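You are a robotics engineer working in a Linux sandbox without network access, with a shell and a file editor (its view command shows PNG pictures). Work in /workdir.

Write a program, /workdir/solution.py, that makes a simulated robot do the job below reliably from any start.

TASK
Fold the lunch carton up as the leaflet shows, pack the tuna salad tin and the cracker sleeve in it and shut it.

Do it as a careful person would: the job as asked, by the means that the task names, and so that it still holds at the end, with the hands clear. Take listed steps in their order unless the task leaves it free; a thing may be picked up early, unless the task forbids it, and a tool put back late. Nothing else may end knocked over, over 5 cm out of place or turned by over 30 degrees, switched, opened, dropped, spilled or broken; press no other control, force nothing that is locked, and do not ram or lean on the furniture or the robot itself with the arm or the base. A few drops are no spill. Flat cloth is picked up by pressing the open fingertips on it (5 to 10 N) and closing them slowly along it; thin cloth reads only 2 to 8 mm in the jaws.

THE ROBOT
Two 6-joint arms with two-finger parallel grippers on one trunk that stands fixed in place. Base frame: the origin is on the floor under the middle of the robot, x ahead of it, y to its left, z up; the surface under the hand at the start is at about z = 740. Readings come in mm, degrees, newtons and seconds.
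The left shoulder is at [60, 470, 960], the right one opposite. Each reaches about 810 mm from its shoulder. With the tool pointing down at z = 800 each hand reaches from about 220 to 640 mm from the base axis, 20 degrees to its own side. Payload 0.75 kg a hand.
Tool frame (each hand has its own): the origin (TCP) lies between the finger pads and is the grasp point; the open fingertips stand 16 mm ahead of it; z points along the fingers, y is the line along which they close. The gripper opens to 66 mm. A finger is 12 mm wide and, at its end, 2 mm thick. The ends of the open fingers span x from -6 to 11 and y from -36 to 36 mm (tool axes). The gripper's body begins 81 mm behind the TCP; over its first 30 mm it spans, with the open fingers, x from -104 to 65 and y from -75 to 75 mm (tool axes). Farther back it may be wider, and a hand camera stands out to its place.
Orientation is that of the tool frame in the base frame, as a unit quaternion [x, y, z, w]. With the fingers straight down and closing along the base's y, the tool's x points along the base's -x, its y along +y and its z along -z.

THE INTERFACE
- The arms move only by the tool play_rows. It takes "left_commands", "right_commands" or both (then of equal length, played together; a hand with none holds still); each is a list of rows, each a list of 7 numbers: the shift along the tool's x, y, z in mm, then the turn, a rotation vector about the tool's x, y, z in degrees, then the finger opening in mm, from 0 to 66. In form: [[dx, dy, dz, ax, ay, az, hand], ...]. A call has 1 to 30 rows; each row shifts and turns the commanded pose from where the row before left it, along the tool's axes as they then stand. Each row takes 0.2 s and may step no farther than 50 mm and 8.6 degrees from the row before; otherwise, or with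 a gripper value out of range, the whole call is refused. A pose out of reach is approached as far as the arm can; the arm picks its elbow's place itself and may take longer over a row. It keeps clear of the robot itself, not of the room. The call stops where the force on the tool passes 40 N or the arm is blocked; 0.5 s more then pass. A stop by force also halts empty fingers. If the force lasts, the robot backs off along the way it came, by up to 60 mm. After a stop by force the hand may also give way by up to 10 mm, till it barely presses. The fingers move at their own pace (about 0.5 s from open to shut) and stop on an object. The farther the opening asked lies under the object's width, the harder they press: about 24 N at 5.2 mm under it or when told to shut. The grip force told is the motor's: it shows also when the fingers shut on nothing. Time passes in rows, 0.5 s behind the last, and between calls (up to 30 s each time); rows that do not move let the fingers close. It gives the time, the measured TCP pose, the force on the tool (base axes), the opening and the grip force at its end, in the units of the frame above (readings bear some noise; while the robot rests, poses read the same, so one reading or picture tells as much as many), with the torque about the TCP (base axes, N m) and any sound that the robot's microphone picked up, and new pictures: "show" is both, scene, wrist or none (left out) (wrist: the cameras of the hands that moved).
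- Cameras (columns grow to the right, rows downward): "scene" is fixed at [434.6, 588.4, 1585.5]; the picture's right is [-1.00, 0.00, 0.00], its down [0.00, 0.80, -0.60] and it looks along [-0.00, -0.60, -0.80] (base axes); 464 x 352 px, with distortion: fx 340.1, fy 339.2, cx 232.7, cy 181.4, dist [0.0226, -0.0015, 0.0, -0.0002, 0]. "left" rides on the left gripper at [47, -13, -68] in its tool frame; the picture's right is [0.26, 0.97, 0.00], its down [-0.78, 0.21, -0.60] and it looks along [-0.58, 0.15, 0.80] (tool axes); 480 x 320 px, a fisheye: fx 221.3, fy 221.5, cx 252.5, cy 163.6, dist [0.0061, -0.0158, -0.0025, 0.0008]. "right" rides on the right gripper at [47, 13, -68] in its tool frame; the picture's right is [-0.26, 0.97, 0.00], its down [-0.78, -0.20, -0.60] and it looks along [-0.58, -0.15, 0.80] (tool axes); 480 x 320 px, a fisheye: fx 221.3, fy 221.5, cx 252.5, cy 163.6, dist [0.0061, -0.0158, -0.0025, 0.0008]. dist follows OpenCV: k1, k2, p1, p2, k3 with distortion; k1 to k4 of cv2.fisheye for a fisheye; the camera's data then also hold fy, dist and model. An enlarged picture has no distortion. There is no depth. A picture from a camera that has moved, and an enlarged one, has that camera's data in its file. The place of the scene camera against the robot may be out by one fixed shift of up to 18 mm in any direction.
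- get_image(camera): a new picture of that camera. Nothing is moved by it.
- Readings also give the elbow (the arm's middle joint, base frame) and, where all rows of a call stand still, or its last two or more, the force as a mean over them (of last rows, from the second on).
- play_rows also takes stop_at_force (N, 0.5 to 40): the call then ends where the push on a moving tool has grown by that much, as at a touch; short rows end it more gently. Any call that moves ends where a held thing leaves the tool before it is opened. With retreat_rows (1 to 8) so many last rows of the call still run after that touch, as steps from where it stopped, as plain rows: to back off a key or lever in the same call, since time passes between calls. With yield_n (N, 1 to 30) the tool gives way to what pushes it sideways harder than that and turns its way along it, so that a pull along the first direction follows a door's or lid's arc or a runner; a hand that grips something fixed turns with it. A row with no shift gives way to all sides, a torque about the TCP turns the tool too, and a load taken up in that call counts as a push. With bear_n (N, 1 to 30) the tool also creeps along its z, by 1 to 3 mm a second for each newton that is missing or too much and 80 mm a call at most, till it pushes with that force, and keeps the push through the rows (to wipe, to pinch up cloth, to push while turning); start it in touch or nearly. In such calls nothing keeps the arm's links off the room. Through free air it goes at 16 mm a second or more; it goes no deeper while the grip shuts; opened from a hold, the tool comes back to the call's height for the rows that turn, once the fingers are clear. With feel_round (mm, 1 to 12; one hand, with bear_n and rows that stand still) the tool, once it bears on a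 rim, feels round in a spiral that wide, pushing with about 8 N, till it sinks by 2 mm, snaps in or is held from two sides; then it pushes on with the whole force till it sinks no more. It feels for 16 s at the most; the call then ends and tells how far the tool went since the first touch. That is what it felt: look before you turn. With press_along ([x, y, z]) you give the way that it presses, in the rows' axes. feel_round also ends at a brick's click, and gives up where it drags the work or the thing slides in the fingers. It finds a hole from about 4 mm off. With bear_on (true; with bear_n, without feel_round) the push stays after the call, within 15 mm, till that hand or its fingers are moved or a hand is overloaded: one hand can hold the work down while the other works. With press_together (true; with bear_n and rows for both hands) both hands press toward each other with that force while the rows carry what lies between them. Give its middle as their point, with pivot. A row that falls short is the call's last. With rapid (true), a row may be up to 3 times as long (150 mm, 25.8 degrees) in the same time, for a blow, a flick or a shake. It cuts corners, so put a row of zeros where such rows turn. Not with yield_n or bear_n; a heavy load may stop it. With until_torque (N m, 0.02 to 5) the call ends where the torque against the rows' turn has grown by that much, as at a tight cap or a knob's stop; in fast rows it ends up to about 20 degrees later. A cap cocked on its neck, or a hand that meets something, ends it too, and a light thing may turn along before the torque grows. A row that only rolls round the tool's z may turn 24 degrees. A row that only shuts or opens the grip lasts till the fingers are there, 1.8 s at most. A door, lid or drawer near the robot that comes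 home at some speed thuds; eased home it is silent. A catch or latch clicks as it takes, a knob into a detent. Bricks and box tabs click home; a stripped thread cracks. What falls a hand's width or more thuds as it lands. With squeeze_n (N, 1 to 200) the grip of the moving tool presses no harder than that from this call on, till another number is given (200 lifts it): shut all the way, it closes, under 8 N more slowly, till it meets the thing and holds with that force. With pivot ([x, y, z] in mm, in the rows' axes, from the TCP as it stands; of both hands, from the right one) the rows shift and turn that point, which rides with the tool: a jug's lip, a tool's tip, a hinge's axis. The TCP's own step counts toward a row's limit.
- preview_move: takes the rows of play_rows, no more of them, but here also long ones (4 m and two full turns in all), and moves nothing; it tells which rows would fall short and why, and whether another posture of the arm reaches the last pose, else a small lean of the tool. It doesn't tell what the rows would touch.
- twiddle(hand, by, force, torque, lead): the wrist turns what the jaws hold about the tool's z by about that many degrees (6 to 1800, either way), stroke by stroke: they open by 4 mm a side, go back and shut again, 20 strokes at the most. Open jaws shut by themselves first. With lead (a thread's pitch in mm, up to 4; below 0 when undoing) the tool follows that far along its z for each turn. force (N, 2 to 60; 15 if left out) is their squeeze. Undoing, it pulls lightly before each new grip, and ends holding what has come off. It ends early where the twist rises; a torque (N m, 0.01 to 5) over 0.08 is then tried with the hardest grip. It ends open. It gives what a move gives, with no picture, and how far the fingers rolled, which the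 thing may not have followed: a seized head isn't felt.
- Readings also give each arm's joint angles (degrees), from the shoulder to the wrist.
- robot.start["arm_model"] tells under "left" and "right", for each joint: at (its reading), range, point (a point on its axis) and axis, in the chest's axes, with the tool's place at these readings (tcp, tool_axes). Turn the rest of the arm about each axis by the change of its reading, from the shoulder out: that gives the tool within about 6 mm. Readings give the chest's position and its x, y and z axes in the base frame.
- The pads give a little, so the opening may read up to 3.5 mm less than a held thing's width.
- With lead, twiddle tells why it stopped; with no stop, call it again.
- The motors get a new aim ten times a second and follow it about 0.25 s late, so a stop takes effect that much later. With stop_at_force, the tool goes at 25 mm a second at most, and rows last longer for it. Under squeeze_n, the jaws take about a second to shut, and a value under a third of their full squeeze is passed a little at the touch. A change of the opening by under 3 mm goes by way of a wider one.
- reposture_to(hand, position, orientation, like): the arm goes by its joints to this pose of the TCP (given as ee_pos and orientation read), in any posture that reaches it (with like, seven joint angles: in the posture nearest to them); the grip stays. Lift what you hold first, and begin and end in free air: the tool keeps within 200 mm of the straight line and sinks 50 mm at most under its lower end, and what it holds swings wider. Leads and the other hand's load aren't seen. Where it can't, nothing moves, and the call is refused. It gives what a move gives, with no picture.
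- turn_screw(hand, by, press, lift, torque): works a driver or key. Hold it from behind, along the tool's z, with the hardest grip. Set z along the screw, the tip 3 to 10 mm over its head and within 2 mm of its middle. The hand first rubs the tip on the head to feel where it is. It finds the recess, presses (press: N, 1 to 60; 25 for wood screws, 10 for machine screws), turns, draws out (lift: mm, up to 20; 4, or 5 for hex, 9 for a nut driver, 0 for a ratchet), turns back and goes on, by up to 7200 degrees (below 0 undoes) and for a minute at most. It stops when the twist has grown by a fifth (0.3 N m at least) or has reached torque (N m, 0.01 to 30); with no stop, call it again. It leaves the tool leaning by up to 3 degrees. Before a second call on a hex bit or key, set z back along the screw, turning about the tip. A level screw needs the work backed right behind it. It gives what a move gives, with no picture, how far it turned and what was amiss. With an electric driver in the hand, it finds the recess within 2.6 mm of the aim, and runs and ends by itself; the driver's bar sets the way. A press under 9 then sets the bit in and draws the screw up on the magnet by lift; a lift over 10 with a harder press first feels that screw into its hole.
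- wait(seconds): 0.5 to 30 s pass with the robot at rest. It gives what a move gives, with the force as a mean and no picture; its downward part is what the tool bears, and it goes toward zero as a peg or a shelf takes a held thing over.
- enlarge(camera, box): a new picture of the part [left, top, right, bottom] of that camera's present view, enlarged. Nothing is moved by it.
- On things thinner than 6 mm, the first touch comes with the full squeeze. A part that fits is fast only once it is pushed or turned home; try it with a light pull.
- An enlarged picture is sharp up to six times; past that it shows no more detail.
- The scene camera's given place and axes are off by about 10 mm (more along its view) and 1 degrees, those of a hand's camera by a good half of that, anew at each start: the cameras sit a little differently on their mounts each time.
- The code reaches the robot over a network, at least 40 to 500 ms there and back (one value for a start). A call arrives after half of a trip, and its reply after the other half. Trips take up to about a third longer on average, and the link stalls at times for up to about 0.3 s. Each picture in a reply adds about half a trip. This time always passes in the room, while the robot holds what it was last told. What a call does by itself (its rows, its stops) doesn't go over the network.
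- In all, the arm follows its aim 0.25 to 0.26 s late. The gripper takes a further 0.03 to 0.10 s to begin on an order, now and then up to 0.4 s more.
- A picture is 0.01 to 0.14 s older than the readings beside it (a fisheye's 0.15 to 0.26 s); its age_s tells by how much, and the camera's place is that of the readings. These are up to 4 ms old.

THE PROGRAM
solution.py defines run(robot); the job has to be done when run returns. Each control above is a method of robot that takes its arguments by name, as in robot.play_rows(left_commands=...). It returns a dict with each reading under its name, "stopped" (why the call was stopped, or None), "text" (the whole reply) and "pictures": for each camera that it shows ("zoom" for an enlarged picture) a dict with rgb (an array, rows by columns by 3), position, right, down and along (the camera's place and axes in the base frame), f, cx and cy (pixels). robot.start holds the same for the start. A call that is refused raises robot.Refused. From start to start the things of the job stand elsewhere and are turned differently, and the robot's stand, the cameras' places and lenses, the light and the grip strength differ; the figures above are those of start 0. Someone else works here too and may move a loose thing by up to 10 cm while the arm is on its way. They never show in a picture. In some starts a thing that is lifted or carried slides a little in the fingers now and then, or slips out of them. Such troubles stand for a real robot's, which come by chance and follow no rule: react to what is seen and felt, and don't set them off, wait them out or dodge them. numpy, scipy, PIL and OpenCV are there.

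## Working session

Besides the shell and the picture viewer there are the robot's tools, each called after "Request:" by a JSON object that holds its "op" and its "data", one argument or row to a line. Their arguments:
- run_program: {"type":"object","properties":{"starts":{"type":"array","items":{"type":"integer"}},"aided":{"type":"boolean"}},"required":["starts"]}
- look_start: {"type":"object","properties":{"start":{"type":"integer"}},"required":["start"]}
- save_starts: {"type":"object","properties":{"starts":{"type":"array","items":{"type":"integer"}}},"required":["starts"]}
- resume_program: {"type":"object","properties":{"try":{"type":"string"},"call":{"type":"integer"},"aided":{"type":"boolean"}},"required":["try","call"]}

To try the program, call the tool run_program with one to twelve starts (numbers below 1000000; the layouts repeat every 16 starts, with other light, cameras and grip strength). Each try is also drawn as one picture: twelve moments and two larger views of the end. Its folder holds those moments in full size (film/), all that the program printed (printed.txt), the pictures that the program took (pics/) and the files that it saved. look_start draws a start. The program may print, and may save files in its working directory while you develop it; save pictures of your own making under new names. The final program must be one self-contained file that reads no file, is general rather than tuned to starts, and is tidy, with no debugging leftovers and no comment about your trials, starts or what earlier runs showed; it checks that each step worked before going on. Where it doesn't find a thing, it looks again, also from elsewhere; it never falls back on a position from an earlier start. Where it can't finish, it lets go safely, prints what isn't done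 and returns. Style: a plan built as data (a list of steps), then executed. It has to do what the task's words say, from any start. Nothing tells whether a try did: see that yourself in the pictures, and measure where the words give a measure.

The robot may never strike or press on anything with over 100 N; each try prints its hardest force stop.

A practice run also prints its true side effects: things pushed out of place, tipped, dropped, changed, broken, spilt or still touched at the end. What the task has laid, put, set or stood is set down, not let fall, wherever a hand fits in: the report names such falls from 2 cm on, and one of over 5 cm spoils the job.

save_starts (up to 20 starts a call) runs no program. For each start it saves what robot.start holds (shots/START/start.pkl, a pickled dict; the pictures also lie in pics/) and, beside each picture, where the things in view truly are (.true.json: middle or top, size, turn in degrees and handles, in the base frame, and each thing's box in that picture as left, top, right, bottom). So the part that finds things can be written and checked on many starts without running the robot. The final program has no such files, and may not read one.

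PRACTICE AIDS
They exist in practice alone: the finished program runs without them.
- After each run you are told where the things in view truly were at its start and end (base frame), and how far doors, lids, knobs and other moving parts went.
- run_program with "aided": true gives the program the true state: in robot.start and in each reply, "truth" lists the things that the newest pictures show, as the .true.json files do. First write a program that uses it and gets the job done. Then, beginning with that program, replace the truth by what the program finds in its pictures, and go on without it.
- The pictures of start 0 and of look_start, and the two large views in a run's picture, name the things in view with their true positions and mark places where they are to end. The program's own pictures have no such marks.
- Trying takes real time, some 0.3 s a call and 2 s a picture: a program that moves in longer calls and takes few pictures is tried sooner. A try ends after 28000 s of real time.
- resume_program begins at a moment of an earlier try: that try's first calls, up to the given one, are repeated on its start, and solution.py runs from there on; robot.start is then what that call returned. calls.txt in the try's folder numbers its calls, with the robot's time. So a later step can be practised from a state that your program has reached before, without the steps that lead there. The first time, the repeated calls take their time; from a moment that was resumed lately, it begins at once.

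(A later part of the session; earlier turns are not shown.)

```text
truly, at the start (base frame, mm): lunch carton middle [334.0, 72.0, 741.0], turned -71.0 degrees; tuna salad tin middle [368.0, 303.0, 749.0], turned -104.0 degrees; lunch carton inside top [338.0, 73.0, 743.0], turned -71.0 degrees; cracker sleeve middle [385.0, -302.0, 749.0], turned -97.0 degrees; lunch carton left wall top middle [284.0, 213.0, 741.0], turned to -0.0 degrees (shut 90.0, open 0.0); lunch carton left back ear middle [375.0, 194.0, 741.0], turned to 0.0 degrees (shut 90.0, open 0.0); lunch carton left inner wall middle [273.0, 245.0, 741.0], turned to -0.0 degrees (shut 90.0, open 0.0); lunch carton right inner wall middle [395.0, -101.0, 741.0], turned to -0.0 degrees (shut 90.0, open 0.0); lunch carton left outer wall middle [296.0, 180.0, 741.0], turned to -0.0 degrees (shut 90.0, open 0.0); lunch carton right wall top middle [384.0, -69.0, 741.0], turned to -0.0 degrees (shut 90.0, open 0.0); lunch carton right front ear middle [293.0, -50.0, 741.0], turned to -0.0 degrees (shut 90.0, open 0.0); lunch carton right outer wall middle [372.0, -37.0, 741.0], turned to -0.0 degrees (shut 90.0, open 0.0); lunch carton left lid wing middle [452.0, 214.0, 741.0], turned to 0.0 degrees (shut 90.0, open 0.0); lunch carton left front ear middle [226.0, 141.0, 741.0], turned to -0.0 degrees (shut 90.0, open 0.0); lunch carton back wall middle [410.0, 99.0, 741.0], turned to -0.0 degrees (shut 90.0, open 0.0); lunch carton right back ear middle [442.0, 3.0, 741.0], turned to 0.0 degrees (shut 90.0, open 0.0)
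truly, at the end (base frame, mm): lunch carton right wall top middle [343.0, -59.0, 804.0], turned to 94.8 degrees (shut 90.0, open 0.0); lunch carton left wall top middle [344.0, 102.0, 804.0], turned to 94.2 degrees (shut 90.0, open 0.0); lunch carton right lid wing middle [345.0, -49.0, 779.0], turned to 93.0 degrees (shut 90.0, open 0.0); lunch carton left lid wing middle [345.0, 93.0, 779.0], turned to 92.1 degrees (shut 90.0, open 0.0); lunch carton right outer wall middle [343.0, -62.0, 773.0], turned to 89.6 degrees (shut 90.0, open 0.0); lunch carton left outer wall middle [344.0, 105.0, 773.0], turned to 89.6 degrees (shut 90.0, open 0.0); lunch carton right inner wall middle [343.0, -55.0, 773.0], turned to 84.6 degrees (shut 90.0, open 0.0); lunch carton left inner wall middle [344.0, 98.0, 773.0], turned to 85.1 degrees (shut 90.0, open 0.0); lunch carton lid middle [344.0, 22.0, 802.0], turned to 91.6 degrees (shut 90.0, open 0.0); lunch carton tuck flap middle [297.0, 22.0, 772.0], turned to 87.9 degrees (shut 90.0, open 0.0); lunch carton front wall middle [293.0, 22.0, 773.0], turned to 87.1 degrees (shut 90.0, open 0.0); lunch carton back wall middle [392.0, 21.0, 773.0], turned to 91.2 degrees (shut 90.0, open 0.0)
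truly, parts that move: lunch carton left wall top turns from 90 (shut) to 0 (open) degrees: -0 at the start, -0 to 94.6 on the way, 94.2 at the end; lunch carton left back ear turns from 90 (shut) to 0 (open) degrees: 0 at the start, -12.8 to 135.4 on the way, 89.4 at the end; lunch carton left inner wall turns from 90 (shut) to 0 (open) degrees: -0 at the start, -0.1 to 109.1 on the way, 85.1 at the end; lunch carton right inner wall turns from 90 (shut) to 0 (open) degrees: -0 at the start, -0 to 114 on the way, 84.6 at the end; lunch carton left outer wall turns from 90 (shut) to 0 (open) degrees: -0 at the start, -0.1 to 90.5 on the way, 89.6 at the end; lunch carton right wall top turns from 90 (shut) to 0 (open) degrees: -0 at the start, -0 to 95.1 on the way, 94.8 at the end; lunch carton right front ear turns from 90 (shut) to 0 (open) degrees: -0 at the start, -27.9 to 172 on the way, 89.4 at the end; lunch carton right outer wall turns from 90 (shut) to 0 (open) degrees: -0 at the start, -0.2 to 90.5 on the way, 89.6 at the end
Trying to fold the right lid wing: the right wing crease stands at 44 degrees
The carton is folded, packed and shut.

start 119: the program ran to its end; ended at 1273 s after 603 calls; force stops 0; side effects: none; picture: runs/101_start119/film.png
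truly, at the start (base frame, mm): lunch carton middle [328.0, 26.0, 741.0], turned -85.0 degrees; tuna salad tin middle [354.0, 321.0, 749.0], turned -72.0 degrees; lunch carton inside top [332.0, 26.0, 743.0], turned -85.0 degrees; cracker sleeve middle [329.0, -301.0, 749.0], turned -79.0 degrees; lunch carton left lid wing middle [478.0, 134.0, 741.0], turned to 0.0 degrees (shut 90.0, open 0.0); lunch carton left back ear middle [397.0, 133.0, 741.0], turned to 0.0 degrees (shut 90.0, open 0.0); lunch carton left inner wall middle [312.0, 209.0, 741.0], turned to -0.0 degrees (shut 90.0, open 0.0); lunch carton left wall top middle [315.0, 175.0, 741.0], turned to -0.0 degrees (shut 90.0, open 0.0); lunch carton right wall top middle [341.0, -124.0, 741.0], turned to -0.0 degrees (shut 90.0, open 0.0); lunch carton right inner wall middle [343.0, -157.0, 741.0], turned to -0.0 degrees (shut 90.0, open 0.0); lunch carton left outer wall middle [318.0, 140.0, 741.0], turned to -0.0 degrees (shut 90.0, open 0.0); lunch carton right outer wall middle [338.0, -89.0, 741.0], turned to -0.0 degrees (shut 90.0, open 0.0); lunch carton right front ear middle [258.0, -82.0, 741.0], turned to -0.0 degrees (shut 90.0, open 0.0); lunch carton right back ear middle [415.0, -68.0, 741.0], turned to 0.0 degrees (shut 90.0, open 0.0); lunch carton lid middle [486.0, 40.0, 741.0], turned to -0.0 degrees (shut 90.0, open 0.0); lunch carton back wall middle [408.0, 33.0, 741.0], turned to -0.0 degrees (shut 90.0, open 0.0)
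truly, at the end (base frame, mm): lunch carton right wall top middle [340.0, -63.0, 804.0], turned to 94.8 degrees (shut 90.0, open 0.0); lunch carton left wall top middle [344.0, 97.0, 804.0], turned to 93.5 degrees (shut 90.0, open 0.0); lunch carton right lid wing middle [342.0, -53.0, 779.0], turned to 94.2 degrees (shut 90.0, open 0.0); lunch carton right outer wall middle [340.0, -66.0, 773.0], turned to 89.6 degrees (shut 90.0, open 0.0); lunch carton left lid wing middle [346.0, 87.0, 779.0], turned to 94.0 degrees (shut 90.0, open 0.0); lunch carton right inner wall middle [340.0, -59.0, 773.0], turned to 84.6 degrees (shut 90.0, open 0.0); lunch carton left outer wall middle [344.0, 101.0, 773.0], turned to 89.6 degrees (shut 90.0, open 0.0); lunch carton left inner wall middle [344.0, 93.0, 773.0], turned to 85.8 degrees (shut 90.0, open 0.0); lunch carton lid middle [343.0, 17.0, 802.0], turned to 91.6 degrees (shut 90.0, open 0.0); lunch carton tuck flap middle [296.0, 18.0, 772.0], turned to 87.9 degrees (shut 90.0, open 0.0); lunch carton front wall middle [292.0, 18.0, 773.0], turned to 86.8 degrees (shut 90.0, open 0.0); lunch carton back wall middle [391.0, 16.0, 773.0], turned to 91.2 degrees (shut 90.0, open 0.0)
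truly, parts that move: lunch carton left lid wing turns from 90 (shut) to 0 (open) degrees: 0 at the start, -0.4 to 172 on the way, 94 at the end; lunch carton left back ear turns from 90 (shut) to 0 (open) degrees: 0 at the start, -14.6 to 135.7 on the way, 89.4 at the end; lunch carton left inner wall turns from 90 (shut) to 0 (open) degrees: -0 at the start, -0.1 to 108.7 on the way, 85.8 at the end; lunch carton left wall top turns from 90 (shut) to 0 (open) degrees: -0 at the start, -0 to 94.3 on the way, 93.5 at the end; lunch carton right wall top turns from 90 (shut) to 0 (open) degrees: -0 at the start, -0 to 97.4 on the way, 94.8 at the end; lunch carton right inner wall turns from 90 (shut) to 0 (open) degrees: -0 at the start, -0 to 113.1 on the way, 84.6 at the end; lunch carton left outer wall turns from 90 (shut) to 0 (open) degrees: -0 at the start, -0.1 to 90.5 on the way, 89.6 at the end; lunch carton right outer wall turns from 90 (shut) to 0 (open) degrees: -0 at the start, -0.2 to 90.6 on the way, 89.6 at the end
The carton is folded, packed and shut.

start 120: the program ran to its end; ended at 1214 s after 607 calls; force stops 0; side effects: none; picture: runs/101_start120/film.png
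truly, at the start (base frame, mm): lunch carton middle [327.0, 14.0, 741.0], turned -73.0 degrees; tuna salad tin middle [432.0, 310.0, 749.0], turned -106.0 degrees; lunch carton inside top [331.0, 15.0, 743.0], turned -73.0 degrees; cracker sleeve middle [308.0, -285.0, 749.0], turned -82.0 degrees; lunch carton left back ear middle [373.0, 134.0, 741.0], turned to 0.0 degrees (shut 90.0, open 0.0); lunch carton left lid wing middle [451.0, 151.0, 741.0], turned to 0.0 degrees (shut 90.0, open 0.0); lunch carton left wall top middle [283.0, 157.0, 741.0], turned to -0.0 degrees (shut 90.0, open 0.0); lunch carton left inner wall middle [273.0, 190.0, 741.0], turned to -0.0 degrees (shut 90.0, open 0.0); lunch carton left outer wall middle [293.0, 124.0, 741.0], turned to -0.0 degrees (shut 90.0, open 0.0); lunch carton right front ear middle [281.0, -106.0, 741.0], turned to -0.0 degrees (shut 90.0, open 0.0); lunch carton right outer wall middle [360.0, -96.0, 741.0], turned to -0.0 degrees (shut 90.0, open 0.0); lunch carton front wall middle [250.0, -9.0, 741.0], turned to 0.0 degrees (shut 90.0, open 0.0); lunch carton right wall top middle [370.0, -129.0, 741.0], turned to -0.0 degrees (shut 90.0, open 0.0); lunch carton right inner wall middle [380.0, -162.0, 741.0], turned to -0.0 degrees (shut 90.0, open 0.0); lunch carton back wall middle [404.0, 37.0, 741.0], turned to -0.0 degrees (shut 90.0, open 0.0); lunch carton lid middle [479.0, 60.0, 741.0], turned to -0.0 degrees (shut 90.0, open 0.0)
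truly, at the end (base frame, mm): lunch carton right wall top middle [350.0, -60.0, 804.0], turned to 94.4 degrees (shut 90.0, open 0.0); lunch carton left wall top middle [351.0, 100.0, 804.0], turned to 93.8 degrees (shut 90.0, open 0.0); lunch carton right lid wing middle [352.0, -50.0, 779.0], turned to 93.6 degrees (shut 90.0, open 0.0); lunch carton left lid wing middle [353.0, 91.0, 779.0], turned to 93.5 degrees (shut 90.0, open 0.0); lunch carton right outer wall middle [350.0, -63.0, 773.0], turned to 89.6 degrees (shut 90.0, open 0.0); lunch carton left outer wall middle [351.0, 104.0, 773.0], turned to 89.6 degrees (shut 90.0, open 0.0); lunch carton right inner wall middle [350.0, -56.0, 773.0], turned to 84.9 degrees (shut 90.0, open 0.0); lunch carton left inner wall middle [351.0, 97.0, 773.0], turned to 85.5 degrees (shut 90.0, open 0.0); lunch carton lid middle [351.0, 20.0, 802.0], turned to 91.6 degrees (shut 90.0, open 0.0); lunch carton front wall middle [300.0, 20.0, 773.0], turned to 88.2 degrees (shut 90.0, open 0.0); lunch carton back wall middle [399.0, 20.0, 773.0], turned to 91.2 degrees (shut 90.0, open 0.0)
truly, parts that move: lunch carton left back ear turns from 90 (shut) to 0 (open) degrees: 0 at the start, -27.8 to 133.6 on the way, 89.4 at the end; lunch carton left lid wing turns from 90 (shut) to 0 (open) degrees: 0 at the start, -0.2 to 172 on the way, 93.5 at the end; lunch carton left wall top turns from 90 (shut) to 0 (open) degrees: -0 at the start, -0 to 94.6 on the way, 93.8 at the end; lunch carton left inner wall turns from 90 (shut) to 0 (open) degrees: -0 at the start, -0.1 to 113.6 on the way, 85.5 at the end; lunch carton left outer wall turns from 90 (shut) to 0 (open) degrees: -0 at the start, -0.1 to 90.5 on the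 way, 89.6 at the end; lunch carton right front ear turns from 90 (shut) to 0 (open) degrees: -0 at the start, -29.1 to 172 on the way, 89.8 at the end; lunch carton right outer wall turns from 90 (shut) to 0 (open) degrees: -0 at the start, -0.2 to 90.5 on the way, 89.6 at the end; lunch carton front wall turns from 90 (shut) to 0 (open) degrees: 0 at the start, 0 to 147.3 on the way, 88.2 at the end
The carton is folded, packed and shut.

start 121: the program ran to its end; ended at 1244 s after 608 calls; force stops 0; side effects: none; picture: runs/101_start121/film.png
truly, at the start (base frame, mm): lunch carton middle [368.0, 89.0, 741.0], turned -124.0 degrees; tuna salad tin middle [379.0, 353.0, 749.0], turned -112.0 degrees; lunch carton inside top [372.0, 87.0, 743.0], turned -124.0 degrees; cracker sleeve middle [370.0, -192.0, 749.0], turned -124.0 degrees; lunch carton left inner wall middle [470.0, 242.0, 741.0], turned to -0.0 degrees (shut 90.0, open 0.0); lunch carton left wall top middle [451.0, 214.0, 741.0], turned to -0.0 degrees (shut 90.0, open 0.0); lunch carton left front ear middle [358.0, 217.0, 741.0], turned to -0.0 degrees (shut 90.0, open 0.0); lunch carton right inner wall middle [267.0, -64.0, 741.0], turned to -0.0 degrees (shut 90.0, open 0.0); lunch carton left outer wall middle [432.0, 185.0, 741.0], turned to -0.0 degrees (shut 90.0, open 0.0); lunch carton right wall top middle [286.0, -36.0, 741.0], turned to -0.0 degrees (shut 90.0, open 0.0); lunch carton right outer wall middle [305.0, -7.0, 741.0], turned to -0.0 degrees (shut 90.0, open 0.0); lunch carton right back ear middle [378.0, -39.0, 741.0], turned to 0.0 degrees (shut 90.0, open 0.0); lunch carton right front ear middle [247.0, 48.0, 741.0], turned to -0.0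 degrees (shut 90.0, open 0.0); lunch carton left back ear middle [490.0, 130.0, 741.0], turned to 0.0 degrees (shut 90.0, open 0.0); lunch carton right lid wing middle [449.0, -78.0, 741.0], turned to 0.0 degrees (shut 90.0, open 0.0); lunch carton back wall middle [436.0, 44.0, 741.0], turned to -0.0 degrees (shut 90.0, open 0.0)
truly, at the end (base frame, mm): lunch carton left wall top middle [350.0, 97.0, 804.0], turned to 93.6 degrees (shut 90.0, open 0.0); lunch carton right wall top middle [346.0, -63.0, 804.0], turned to 94.8 degrees (shut 90.0, open 0.0); lunch carton left lid wing middle [351.0, 88.0, 779.0], turned to 93.5 degrees (shut 90.0, open 0.0); lunch carton left outer wall middle [350.0, 101.0, 773.0], turned to 89.6 degrees (shut 90.0, open 0.0); lunch carton right lid wing middle [348.0, -54.0, 779.0], turned to 92.2 degrees (shut 90.0, open 0.0); lunch carton left inner wall middle [349.0, 94.0, 773.0], turned to 85.7 degrees (shut 90.0, open 0.0); lunch carton right outer wall middle [346.0, -66.0, 773.0], turned to 89.6 degrees (shut 90.0, open 0.0); lunch carton right inner wall middle [346.0, -59.0, 773.0], turned to 84.5 degrees (shut 90.0, open 0.0); lunch carton lid middle [348.0, 17.0, 802.0], turned to 91.6 degrees (shut 90.0, open 0.0); lunch carton front wall middle [297.0, 18.0, 773.0], turned to 86.7 degrees (shut 90.0, open 0.0); lunch carton back wall middle [396.0, 16.0, 773.0], turned to 91.2 degrees (shut 90.0, open 0.0)
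truly, parts that move: lunch carton left inner wall turns from 90 (shut) to 0 (open) degrees: -0 at the start, -0.1 to 112.5 on the way, 85.7 at the end; lunch carton left wall top turns from 90 (shut) to 0 (open) degrees: -0 at the start, -0 to 94.4 on the way, 93.6 at the end; lunch carton left front ear turns from 90 (shut) to 0 (open) degrees: -0 at the start, -23.7 to 172 on the way, 89.4 at the end; lunch carton right inner wall turns from 90 (shut) to 0 (open) degrees: -0 at the start, -0 to 112.2 on the way, 84.5 at the end; lunch carton left outer wall turns from 90 (shut) to 0 (open) degrees: -0 at the start, -0 to 90.5 on the way, 89.6 at the end; lunch carton right wall top turns from 90 (shut) to 0 (open) degrees: -0 at the start, -0 to 95.1 on the way, 94.8 at the end; lunch carton right outer wall turns from 90 (shut) to 0 (open) degrees: -0 at the start, -0.2 to 90.6 on the way, 89.6 at the end; lunch carton right back ear turns from 90 (shut) to 0 (open) degrees: 0 at the start, -14.9 to 139.5 on the way, 89.4 at the end
The carton is folded, packed and shut.
```

```bash
cd /workdir; cp solution.py solution_101.py; rm -rf src_101; cp -r src src_101; cat > chk.py <<'E'
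import sys,glob,json,numpy as np,cv2
tiles=[]
for d in sorted(glob.glob(f'runs/{sys.argv[1]}_*')):
    best=None
    for f in sorted(glob.glob(d+'/pics/*_left.json')+glob.glob(d+'/pics/*_right.json')):
        j=json.load(open(f));p=j['position'];a=j['along']
        if abs(p[1]-20)<30 and a[2]<-.9 and 930<p[2]<990: best=f
    im=cv2.imread(best[:-4]+'png');im=cv2.resize(im,None,fx=.7,fy=.7,interpolation=cv2.INTER_AREA);cv2.putText(im,d[-3:]+' '+best.split('/')[-1][:-5],(2,12),0,.45,(0,255,0));tiles.append(im)
while len(tiles)%4: tiles.append(0*tiles[0])
cv2.imwrite('v/chk.png',np.vstack([np.hstack(tiles[i:i+4]) for i in range(0,len(tiles),4)]))
E
python3 chk.py 101; ls runs/101_start110/film; grep -c -i click runs/101_start117/calls.txt
```

```text
00_0s.png
01_41s.png
02_68s.png
03_106s.png
04_166s.png
05_249s.png
06_324s.png
07_448s.png
08_629s.png
09_830s.png
10_922s.png
11_1063s.png
0
```

View /workdir/v/chk.png

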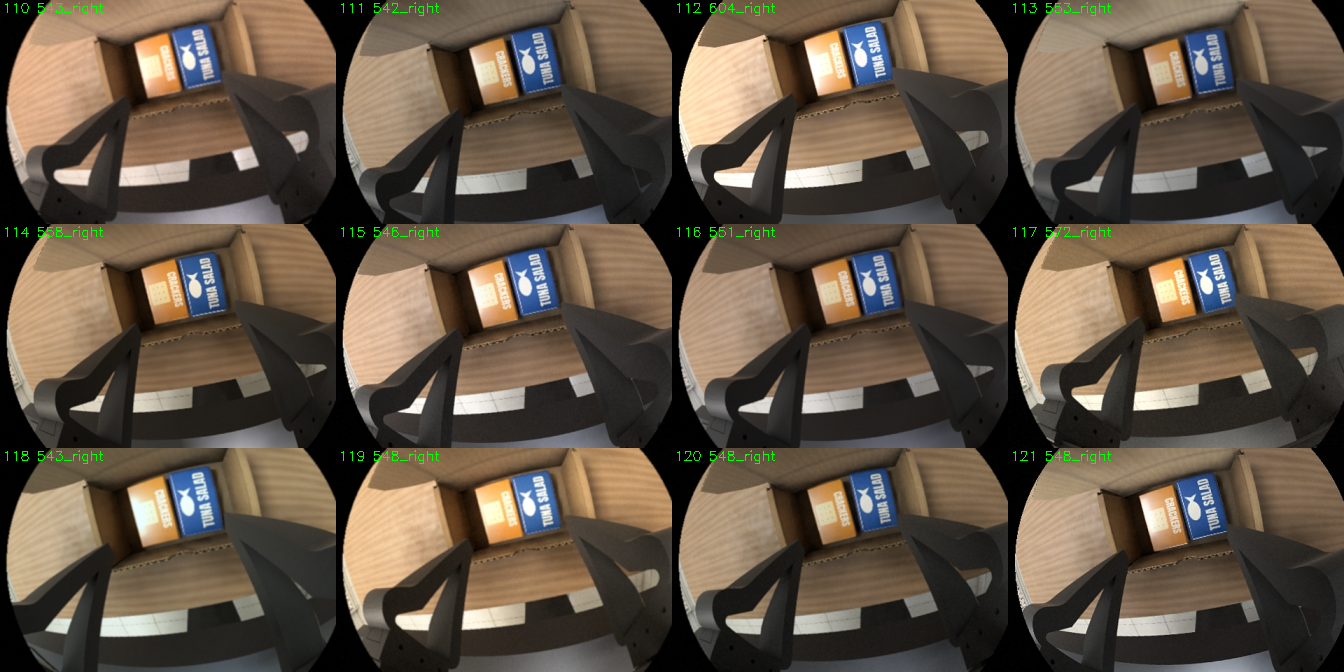

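View /workdir/runs/101_start110/film.png

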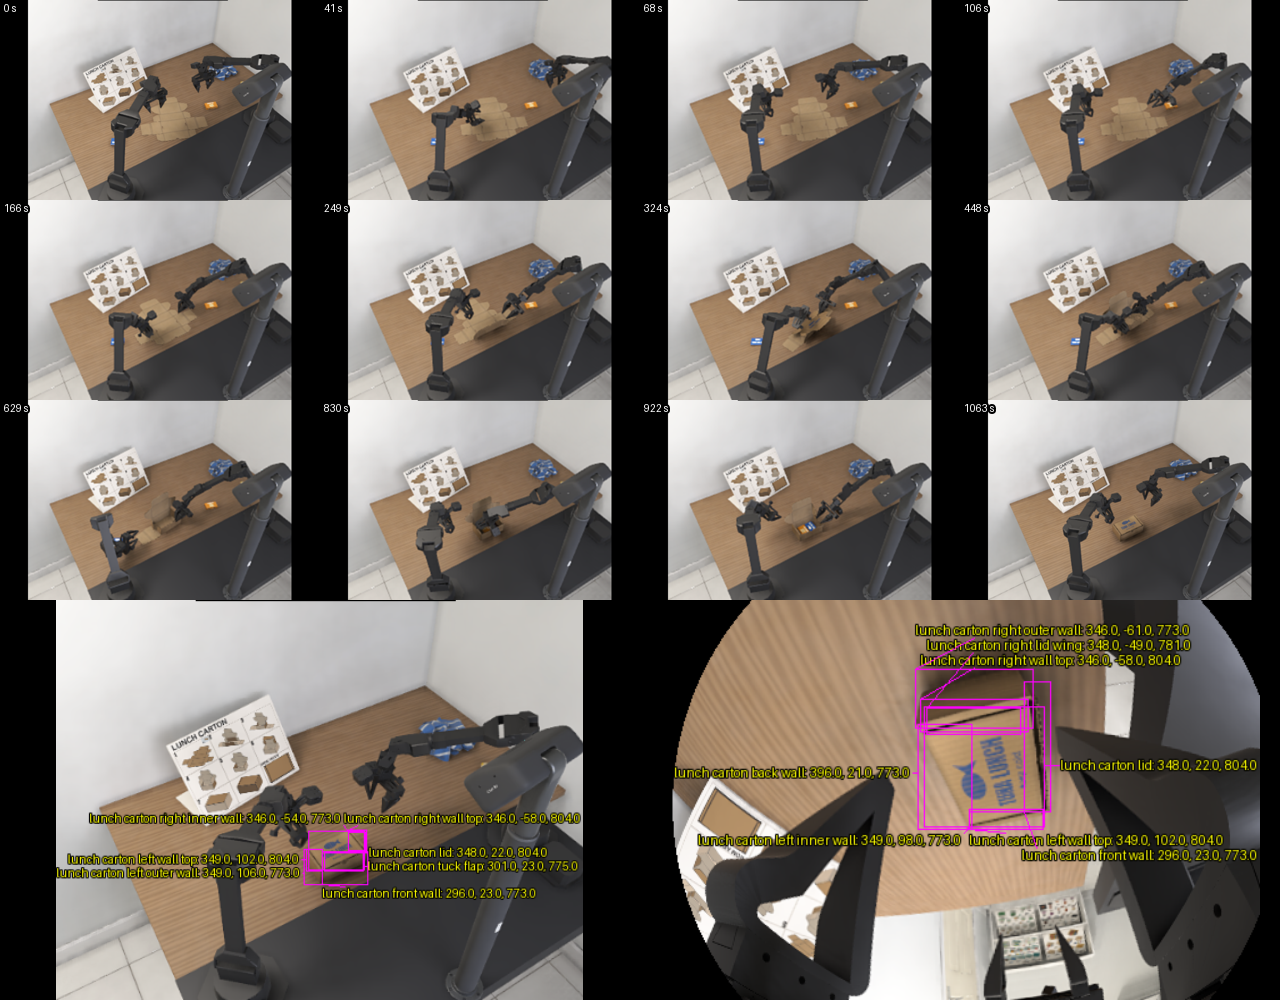

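Request:
{"op": "run_program", "data": {
  "starts": [122,123,124,125]
}}

```text
start 122: the program ran to its end; ended at 1130 s after 612 calls; force stops 0; side effects: none; picture: runs/102_start122/film.png
truly, at the start (base frame, mm): lunch carton middle [356.0, 26.0, 741.0], turned -64.0 degrees; tuna salad tin middle [414.0, 329.0, 749.0], turned -94.0 degrees; lunch carton inside top [360.0, 28.0, 743.0], turned -64.0 degrees; cracker sleeve middle [376.0, -317.0, 749.0], turned -121.0 degrees; lunch carton right front ear middle [331.0, -100.0, 741.0], turned to -0.0 degrees (shut 90.0, open 0.0); lunch carton right outer wall middle [408.0, -77.0, 741.0], turned to -0.0 degrees (shut 90.0, open 0.0); lunch carton right wall top middle [423.0, -108.0, 741.0], turned to -0.0 degrees (shut 90.0, open 0.0); lunch carton right inner wall middle [438.0, -139.0, 741.0], turned to -0.0 degrees (shut 90.0, open 0.0); lunch carton left front ear middle [241.0, 82.0, 741.0], turned to -0.0 degrees (shut 90.0, open 0.0); lunch carton left outer wall middle [305.0, 129.0, 741.0], turned to -0.0 degrees (shut 90.0, open 0.0); lunch carton left wall top middle [290.0, 160.0, 741.0], turned to -0.0 degrees (shut 90.0, open 0.0); lunch carton front wall middle [285.0, -10.0, 741.0], turned to 0.0 degrees (shut 90.0, open 0.0); lunch carton left inner wall middle [275.0, 191.0, 741.0], turned to -0.0 degrees (shut 90.0, open 0.0); lunch carton left back ear middle [382.0, 152.0, 741.0], turned to 0.0 degrees (shut 90.0, open 0.0); lunch carton right back ear middle [472.0, -30.0, 741.0], turned to 0.0 degrees (shut 90.0, open 0.0); lunch carton back wall middle [429.0, 62.0, 741.0], turned to -0.0 degrees (shut 90.0, open 0.0)
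truly, at the end (base frame, mm): lunch carton right wall top middle [346.0, -69.0, 804.0], turned to 94.8 degrees (shut 90.0, open 0.0); lunch carton left wall top middle [347.0, 92.0, 804.0], turned to 93.3 degrees (shut 90.0, open 0.0); lunch carton right lid wing middle [347.0, -60.0, 780.0], turned to 92.8 degrees (shut 90.0, open 0.0); lunch carton right outer wall middle [346.0, -72.0, 773.0], turned to 89.6 degrees (shut 90.0, open 0.0); lunch carton left lid wing middle [348.0, 82.0, 780.0], turned to 92.8 degrees (shut 90.0, open 0.0); lunch carton right inner wall middle [346.0, -65.0, 773.0], turned to 84.5 degrees (shut 90.0, open 0.0); lunch carton left outer wall middle [347.0, 95.0, 773.0], turned to 89.6 degrees (shut 90.0, open 0.0); lunch carton left inner wall middle [347.0, 88.0, 773.0], turned to 86.1 degrees (shut 90.0, open 0.0); lunch carton lid middle [346.0, 11.0, 803.0], turned to 90.9 degrees (shut 90.0, open 0.0); lunch carton front wall middle [296.0, 12.0, 773.0], turned to 87.7 degrees (shut 90.0, open 0.0); lunch carton back wall middle [395.0, 11.0, 773.0], turned to 91.2 degrees (shut 90.0, open 0.0)
truly, parts that move: lunch carton right front ear turns from 90 (shut) to 0 (open) degrees: -0 at the start, -26.9 to 172 on the way, 89.4 at the end; lunch carton right outer wall turns from 90 (shut) to 0 (open) degrees: -0 at the start, -0.2 to 90.5 on the way, 89.6 at the end; lunch carton right wall top turns from 90 (shut) to 0 (open) degrees: -0 at the start, -0.5 to 96.1 on the way, 94.8 at the end; lunch carton right inner wall turns from 90 (shut) to 0 (open) degrees: -0 at the start, -0.6 to 113.1 on the way, 84.5 at the end; lunch carton left front ear turns from 90 (shut) to 0 (open) degrees: -0 at the start, -26.9 to 172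 on the way, 89.4 at the end; lunch carton left outer wall turns from 90 (shut) to 0 (open) degrees: -0 at the start, -0 to 90.5 on the way, 89.6 at the end; lunch carton left wall top turns from 90 (shut) to 0 (open) degrees: -0 at the start, -0 to 94.1 on the way, 93.3 at the end; lunch carton front wall turns from 90 (shut) to 0 (open) degrees: 0 at the start, 0 to 146.1 on the way, 87.7 at the end
The carton is folded, packed and shut.

start 123: the program ran to its end; ended at 1178 s after 610 calls; force stops 0; side effects: none; picture: runs/102_start123/film.png
truly, at the start (base frame, mm): lunch carton middle [387.0, 8.0, 741.0], turned -61.0 degrees; tuna salad tin middle [414.0, 342.0, 749.0], turned -111.0 degrees; lunch carton inside top [390.0, 10.0, 743.0], turned -61.0 degrees; cracker sleeve middle [336.0, -301.0, 749.0], turned -117.0 degrees; lunch carton left wall top middle [314.0, 139.0, 741.0], turned to -0.0 degrees (shut 90.0, open 0.0); lunch carton left outer wall middle [331.0, 109.0, 741.0], turned to -0.0 degrees (shut 90.0, open 0.0); lunch carton left inner wall middle [298.0, 169.0, 741.0], turned to -0.0 degrees (shut 90.0, open 0.0); lunch carton left back ear middle [407.0, 135.0, 741.0], turned to 0.0 degrees (shut 90.0, open 0.0); lunch carton left front ear middle [269.0, 58.0, 741.0], turned to -0.0 degrees (shut 90.0, open 0.0); lunch carton front wall middle [317.0, -31.0, 741.0], turned to 0.0 degrees (shut 90.0, open 0.0); lunch carton right front ear middle [367.0, -119.0, 741.0], turned to -0.0 degrees (shut 90.0, open 0.0); lunch carton left lid wing middle [480.0, 168.0, 741.0], turned to 0.0 degrees (shut 90.0, open 0.0); lunch carton back wall middle [457.0, 47.0, 741.0], turned to -0.0 degrees (shut 90.0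, open 0.0); lunch carton right outer wall middle [443.0, -93.0, 741.0], turned to -0.0 degrees (shut 90.0, open 0.0); lunch carton right wall top middle [459.0, -123.0, 741.0], turned to -0.0 degrees (shut 90.0, open 0.0); lunch carton lid middle [526.0, 85.0, 741.0], turned to -0.0 degrees (shut 90.0, open 0.0)
truly, at the end (base frame, mm): lunch carton right wall top middle [349.0, -61.0, 804.0], turned to 94.6 degrees (shut 90.0, open 0.0); lunch carton left wall top middle [356.0, 100.0, 804.0], turned to 93.3 degrees (shut 90.0, open 0.0); lunch carton right lid wing middle [351.0, -51.0, 779.0], turned to 93.8 degrees (shut 90.0, open 0.0); lunch carton left lid wing middle [357.0, 90.0, 779.0], turned to 93.2 degrees (shut 90.0, open 0.0); lunch carton right outer wall middle [349.0, -64.0, 773.0], turned to 89.6 degrees (shut 90.0, open 0.0); lunch carton left outer wall middle [356.0, 103.0, 773.0], turned to 89.6 degrees (shut 90.0, open 0.0); lunch carton right inner wall middle [349.0, -57.0, 773.0], turned to 84.8 degrees (shut 90.0, open 0.0); lunch carton left inner wall middle [356.0, 96.0, 773.0], turned to 86.0 degrees (shut 90.0, open 0.0); lunch carton lid middle [353.0, 20.0, 802.0], turned to 91.6 degrees (shut 90.0, open 0.0); lunch carton front wall middle [303.0, 22.0, 773.0], turned to 88.3 degrees (shut 90.0, open 0.0); lunch carton back wall middle [401.0, 18.0, 773.0], turned to 91.2 degrees (shut 90.0, open 0.0)
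truly, parts that move: lunch carton left wall top turns from 90 (shut) to 0 (open) degrees: -0 at the start, -0 to 94.1 on the way, 93.3 at the end; lunch carton left outer wall turns from 90 (shut) to 0 (open) degrees: -0 at the start, -0 to 90.5 on the way, 89.6 at the end; lunch carton left inner wall turns from 90 (shut) to 0 (open) degrees: -0 at the start, -0 to 110 on the way, 86 at the end; lunch carton left back ear turns from 90 (shut) to 0 (open) degrees: 0 at the start, -11.1 to 131.9 on the way, 89.4 at the end; lunch carton left front ear turns from 90 (shut) to 0 (open) degrees: -0 at the start, -27.9 to 172 on the way, 89.4 at the end; lunch carton front wall turns from 90 (shut) to 0 (open) degrees: 0 at the start, 0 to 147.1 on the way, 88.3 at the end; lunch carton right front ear turns from 90 (shut) to 0 (open) degrees: -0 at the start, -27.9 to 172 on the way, 89.4 at the end; lunch carton left lid wing turns from 90 (shut) to 0 (open) degrees: 0 at the start, -0.5 to 172 on the way, 93.2 at the end
The carton is folded, packed and shut.

start 124: the program ran to its end; ended at 1149 s after 611 calls; force stops 0; side effects: none; picture: runs/102_start124/film.png
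truly, at the start (base frame, mm): lunch carton middle [332.0, 22.0, 741.0], turned -89.0 degrees; tuna salad tin middle [349.0, 327.0, 749.0], turned -101.0 degrees; lunch carton inside top [336.0, 22.0, 743.0], turned -89.0 degrees; cracker sleeve middle [406.0, -263.0, 749.0], turned -94.0 degrees; lunch carton right outer wall middle [333.0, -93.0, 741.0], turned to -0.0 degrees (shut 90.0, open 0.0); lunch carton right wall top middle [334.0, -128.0, 741.0], turned to -0.0 degrees (shut 90.0, open 0.0); lunch carton right inner wall middle [334.0, -162.0, 741.0], turned to -0.0 degrees (shut 90.0, open 0.0); lunch carton right front ear middle [254.0, -81.0, 741.0], turned to -0.0 degrees (shut 90.0, open 0.0); lunch carton right back ear middle [412.0, -78.0, 741.0], turned to 0.0 degrees (shut 90.0, open 0.0); lunch carton front wall middle [252.0, 21.0, 741.0], turned to 0.0 degrees (shut 90.0, open 0.0); lunch carton back wall middle [412.0, 23.0, 741.0], turned to -0.0 degrees (shut 90.0, open 0.0); lunch carton right lid wing middle [492.0, -71.0, 741.0], turned to 0.0 degrees (shut 90.0, open 0.0); lunch carton lid middle [491.0, 24.0, 741.0], turned to -0.0 degrees (shut 90.0, open 0.0); lunch carton left inner wall middle [329.0, 206.0, 741.0], turned to -0.0 degrees (shut 90.0, open 0.0); lunch carton left front ear middle [251.0, 122.0, 741.0], turned to -0.0 degrees (shut 90.0, open 0.0); lunch carton left wall top middle [330.0, 172.0, 741.0], turned to -0.0 degrees (shut 90.0, open 0.0)
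truly, at the end (base frame, mm): lunch carton left wall top middle [343.0, 98.0, 804.0], turned to 92.7 degrees (shut 90.0, open 0.0); lunch carton right wall top middle [341.0, -62.0, 804.0], turned to 94.7 degrees (shut 90.0, open 0.0); lunch carton left lid wing middle [345.0, 89.0, 779.0], turned to 92.9 degrees (shut 90.0, open 0.0); lunch carton right lid wing middle [343.0, -54.0, 779.0], turned to 90.5 degrees (shut 90.0, open 0.0); lunch carton left outer wall middle [343.0, 102.0, 773.0], turned to 89.6 degrees (shut 90.0, open 0.0); lunch carton right outer wall middle [341.0, -65.0, 773.0], turned to 89.6 degrees (shut 90.0, open 0.0); lunch carton left inner wall middle [343.0, 95.0, 774.0], turned to 86.7 degrees (shut 90.0, open 0.0); lunch carton right inner wall middle [341.0, -58.0, 773.0], turned to 84.6 degrees (shut 90.0, open 0.0); lunch carton lid middle [342.0, 18.0, 802.0], turned to 91.6 degrees (shut 90.0, open 0.0); lunch carton tuck flap middle [296.0, 19.0, 772.0], turned to 88.0 degrees (shut 90.0, open 0.0); lunch carton front wall middle [292.0, 19.0, 773.0], turned to 87.5 degrees (shut 90.0, open 0.0); lunch carton back wall middle [390.0, 18.0, 773.0], turned to 91.2 degrees (shut 90.0, open 0.0)
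truly, parts that move: lunch carton right outer wall turns from 90 (shut) to 0 (open) degrees: -0 at the start, -0.1 to 90.5 on the way, 89.6 at the end; lunch carton right wall top turns from 90 (shut) to 0 (open) degrees: -0 at the start, -0 to 96.4 on the way, 94.7 at the end; lunch carton right inner wall turns from 90 (shut) to 0 (open) degrees: -0 at the start, -0 to 113.5 on the way, 84.6 at the end; lunch carton right front ear turns from 90 (shut) to 0 (open) degrees: -0 at the start, -27.4 to 172 on the way, 89.5 at the end; lunch carton right back ear turns from 90 (shut) to 0 (open) degrees: 0 at the start, -12.3 to 139.7 on the way, 89.4 at the end; lunch carton front wall turns from 90 (shut) to 0 (open) degrees: 0 at the start, 0 to 146.2 on the way, 87.5 at the end; lunch carton back wall turns from 90 (shut) to 0 (open) degrees: -0 at the start, -0 to 142.1 on the way, 91.2 at the end; lunch carton right lid wing turns from 90 (shut) to 0 (open) degrees: 0 at the start, -0.5 to 172 on the way, 90.5 at the end
The carton is folded, packed and shut.

start 125: the program ran to its end; ended at 1336 s after 625 calls; force stops 0; side effects: none; picture: runs/102_start125/film.png
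truly, at the start (base frame, mm): lunch carton middle [369.0, 86.0, 741.0], turned -114.0 degrees; tuna salad tin middle [366.0, 323.0, 749.0], turned -61.0 degrees; lunch carton inside top [372.0, 85.0, 743.0], turned -114.0 degrees; cracker sleeve middle [440.0, -341.0, 749.0], turned -64.0 degrees; lunch carton left front ear middle [339.0, 211.0, 741.0], turned to -0.0 degrees (shut 90.0, open 0.0); lunch carton left outer wall middle [416.0, 191.0, 741.0], turned to -0.0 degrees (shut 90.0, open 0.0); lunch carton left wall top middle [431.0, 223.0, 741.0], turned to -0.0 degrees (shut 90.0, open 0.0); lunch carton left inner wall middle [445.0, 254.0, 741.0], turned to -0.0 degrees (shut 90.0, open 0.0); lunch carton front wall middle [296.0, 119.0, 741.0], turned to 0.0 degrees (shut 90.0, open 0.0); lunch carton left back ear middle [483.0, 146.0, 741.0], turned to 0.0 degrees (shut 90.0, open 0.0); lunch carton right inner wall middle [293.0, -81.0, 741.0], turned to -0.0 degrees (shut 90.0, open 0.0); lunch carton right wall top middle [307.0, -50.0, 741.0], turned to -0.0 degrees (shut 90.0, open 0.0); lunch carton right outer wall middle [321.0, -18.0, 741.0], turned to -0.0 degrees (shut 90.0, open 0.0); lunch carton back wall middle [442.0, 53.0, 741.0], turned to -0.0 degrees (shut 90.0, open 0.0); lunch carton right front ear middle [255.0, 27.0, 741.0], turned to -0.0 degrees (shut 90.0, open 0.0); lunch carton right back ear middle [399.0, -39.0, 741.0], turned to 0.0 degrees (shut 90.0, open 0.0)
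truly, at the end (base frame, mm): lunch carton right wall top middle [347.0, -58.0, 804.0], turned to 94.8 degrees (shut 90.0, open 0.0); lunch carton left wall top middle [352.0, 102.0, 804.0], turned to 94.1 degrees (shut 90.0, open 0.0); lunch carton right lid wing middle [349.0, -49.0, 779.0], turned to 93.6 degrees (shut 90.0, open 0.0); lunch carton left lid wing middle [354.0, 92.0, 779.0], turned to 93.6 degrees (shut 90.0, open 0.0); lunch carton right outer wall middle [346.0, -62.0, 773.0], turned to 89.6 degrees (shut 90.0, open 0.0); lunch carton left outer wall middle [352.0, 105.0, 773.0], turned to 89.6 degrees (shut 90.0, open 0.0); lunch carton right inner wall middle [347.0, -54.0, 773.0], turned to 84.6 degrees (shut 90.0, open 0.0); lunch carton left inner wall middle [352.0, 98.0, 773.0], turned to 85.2 degrees (shut 90.0, open 0.0); lunch carton lid middle [350.0, 22.0, 802.0], turned to 91.6 degrees (shut 90.0, open 0.0); lunch carton front wall middle [299.0, 24.0, 773.0], turned to 87.2 degrees (shut 90.0, open 0.0); lunch carton back wall middle [398.0, 20.0, 773.0], turned to 91.2 degrees (shut 90.0, open 0.0)
truly, parts that move: lunch carton left front ear turns from 90 (shut) to 0 (open) degrees: -0 at the start, -25.2 to 172 on the way, 89.4 at the end; lunch carton left outer wall turns from 90 (shut) to 0 (open) degrees: -0 at the start, -0 to 90.5 on the way, 89.6 at the end; lunch carton left wall top turns from 90 (shut) to 0 (open) degrees: -0 at the start, -0 to 94.9 on the way, 94.1 at the end; lunch carton left inner wall turns from 90 (shut) to 0 (open) degrees: -0 at the start, -0 to 101.7 on the way, 85.2 at the end; lunch carton front wall turns from 90 (shut) to 0 (open) degrees: 0 at the start, 0 to 145.5 on the way, 87.2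 at the end; lunch carton left back ear turns from 90 (shut) to 0 (open) degrees: 0 at the start, -11.9 to 139.4 on the way, 89.4 at the end; lunch carton right inner wall turns from 90 (shut) to 0 (open) degrees: -0 at the start, -0.1 to 113.4 on the way, 84.6 at the end; lunch carton right wall top turns from 90 (shut) to 0 (open) degrees: -0 at the start, -0 to 96.4 on the way, 94.8 at the end
The carton is folded, packed and shut.
```

```bash
cd /workdir; python3 chk.py 102; python3 - <<'E'
import glob,cv2,numpy as np
t=[]
for d in sorted(glob.glob('runs/10[12]_start*')):
    im=cv2.resize(cv2.imread(sorted(glob.glob(d+'/pics/*_left.png'))[-1])[10:200,130:380],(168,128),interpolation=cv2.INTER_AREA);cv2.putText(im,d[-3:],(2,12),0,.45,(0,255,0));t.append(im)
cv2.imwrite('v/chk2.png',np.vstack([cv2.imread('v/chk.png'),np.hstack(t[:8]),np.hstack(t[8:])]))
E
cmp solution.py solution_101.py && cmp solution.py runs/102_start125/solution.py && echo same; grep -n -E "open\(|truth|pickle|print\(|#" solution.py | grep -v -- "-----" | cut -c1-150; grep -H Trying runs/10[12]_*/printed.txt
```

```text
same
108:# Carton frame: u toward the lid, v to the left, z up from the table, origin under the floor's middle.
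238:# One state vector holds all that is estimated: for each arm its joint offsets, its camera's mount and its
239:# base; the scene camera's error; the carton's x, y and heading; and the angle of every crease.
594:JOINT_LAG = np.array([0.25, 0.65, 0.41, 0.18, 0.05, 0.4])      # degrees that friction holds a joint back
595:JOINT_SAG = np.array([0.0, 0.17, 0.25, 0.9, 0.45, 0.0])        # degrees per N m of the arm's own weight
596:JOINT_STIFFNESS = np.array([1.7, 4.6, 4.1, 1.6, 1.7, 0.18])    # N m per degree
961:# Points of the blank to look at, each with the hand's azimuth, tilt, roll and distance.
1023:# Card keeps only a good half of a fold, so each crease is bent far beyond square.
1488:# A step names what it does, how, and the range of angles in which it has to leave certain creases.
1542:            print(f"Trying to {step.name}: {trouble}")
1552:            print("Not done:", "; ".join(left.name for left in PLAN[number:]))
1554:    print("The carton is folded, packed and shut.")
runs/101_start112/printed.txt:Trying to raise the front wall: the front wall stays flat
runs/101_start114/printed.txt:Trying to roll the left inner wall in: the left inner crease stands at 28 degrees
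runs/101_start117/printed.txt:Trying to roll the right inner wall in: a pose was out of reach
runs/101_start118/printed.txt:Trying to fold the right lid wing: the right wing crease stands at 44 degrees
```

View /workdir/v/chk2.png

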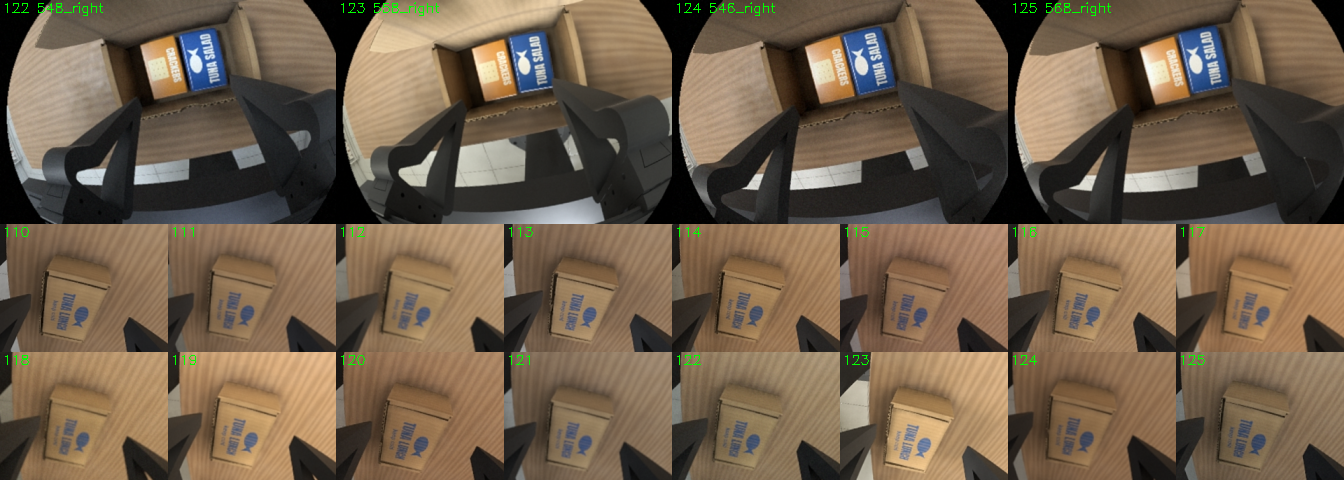

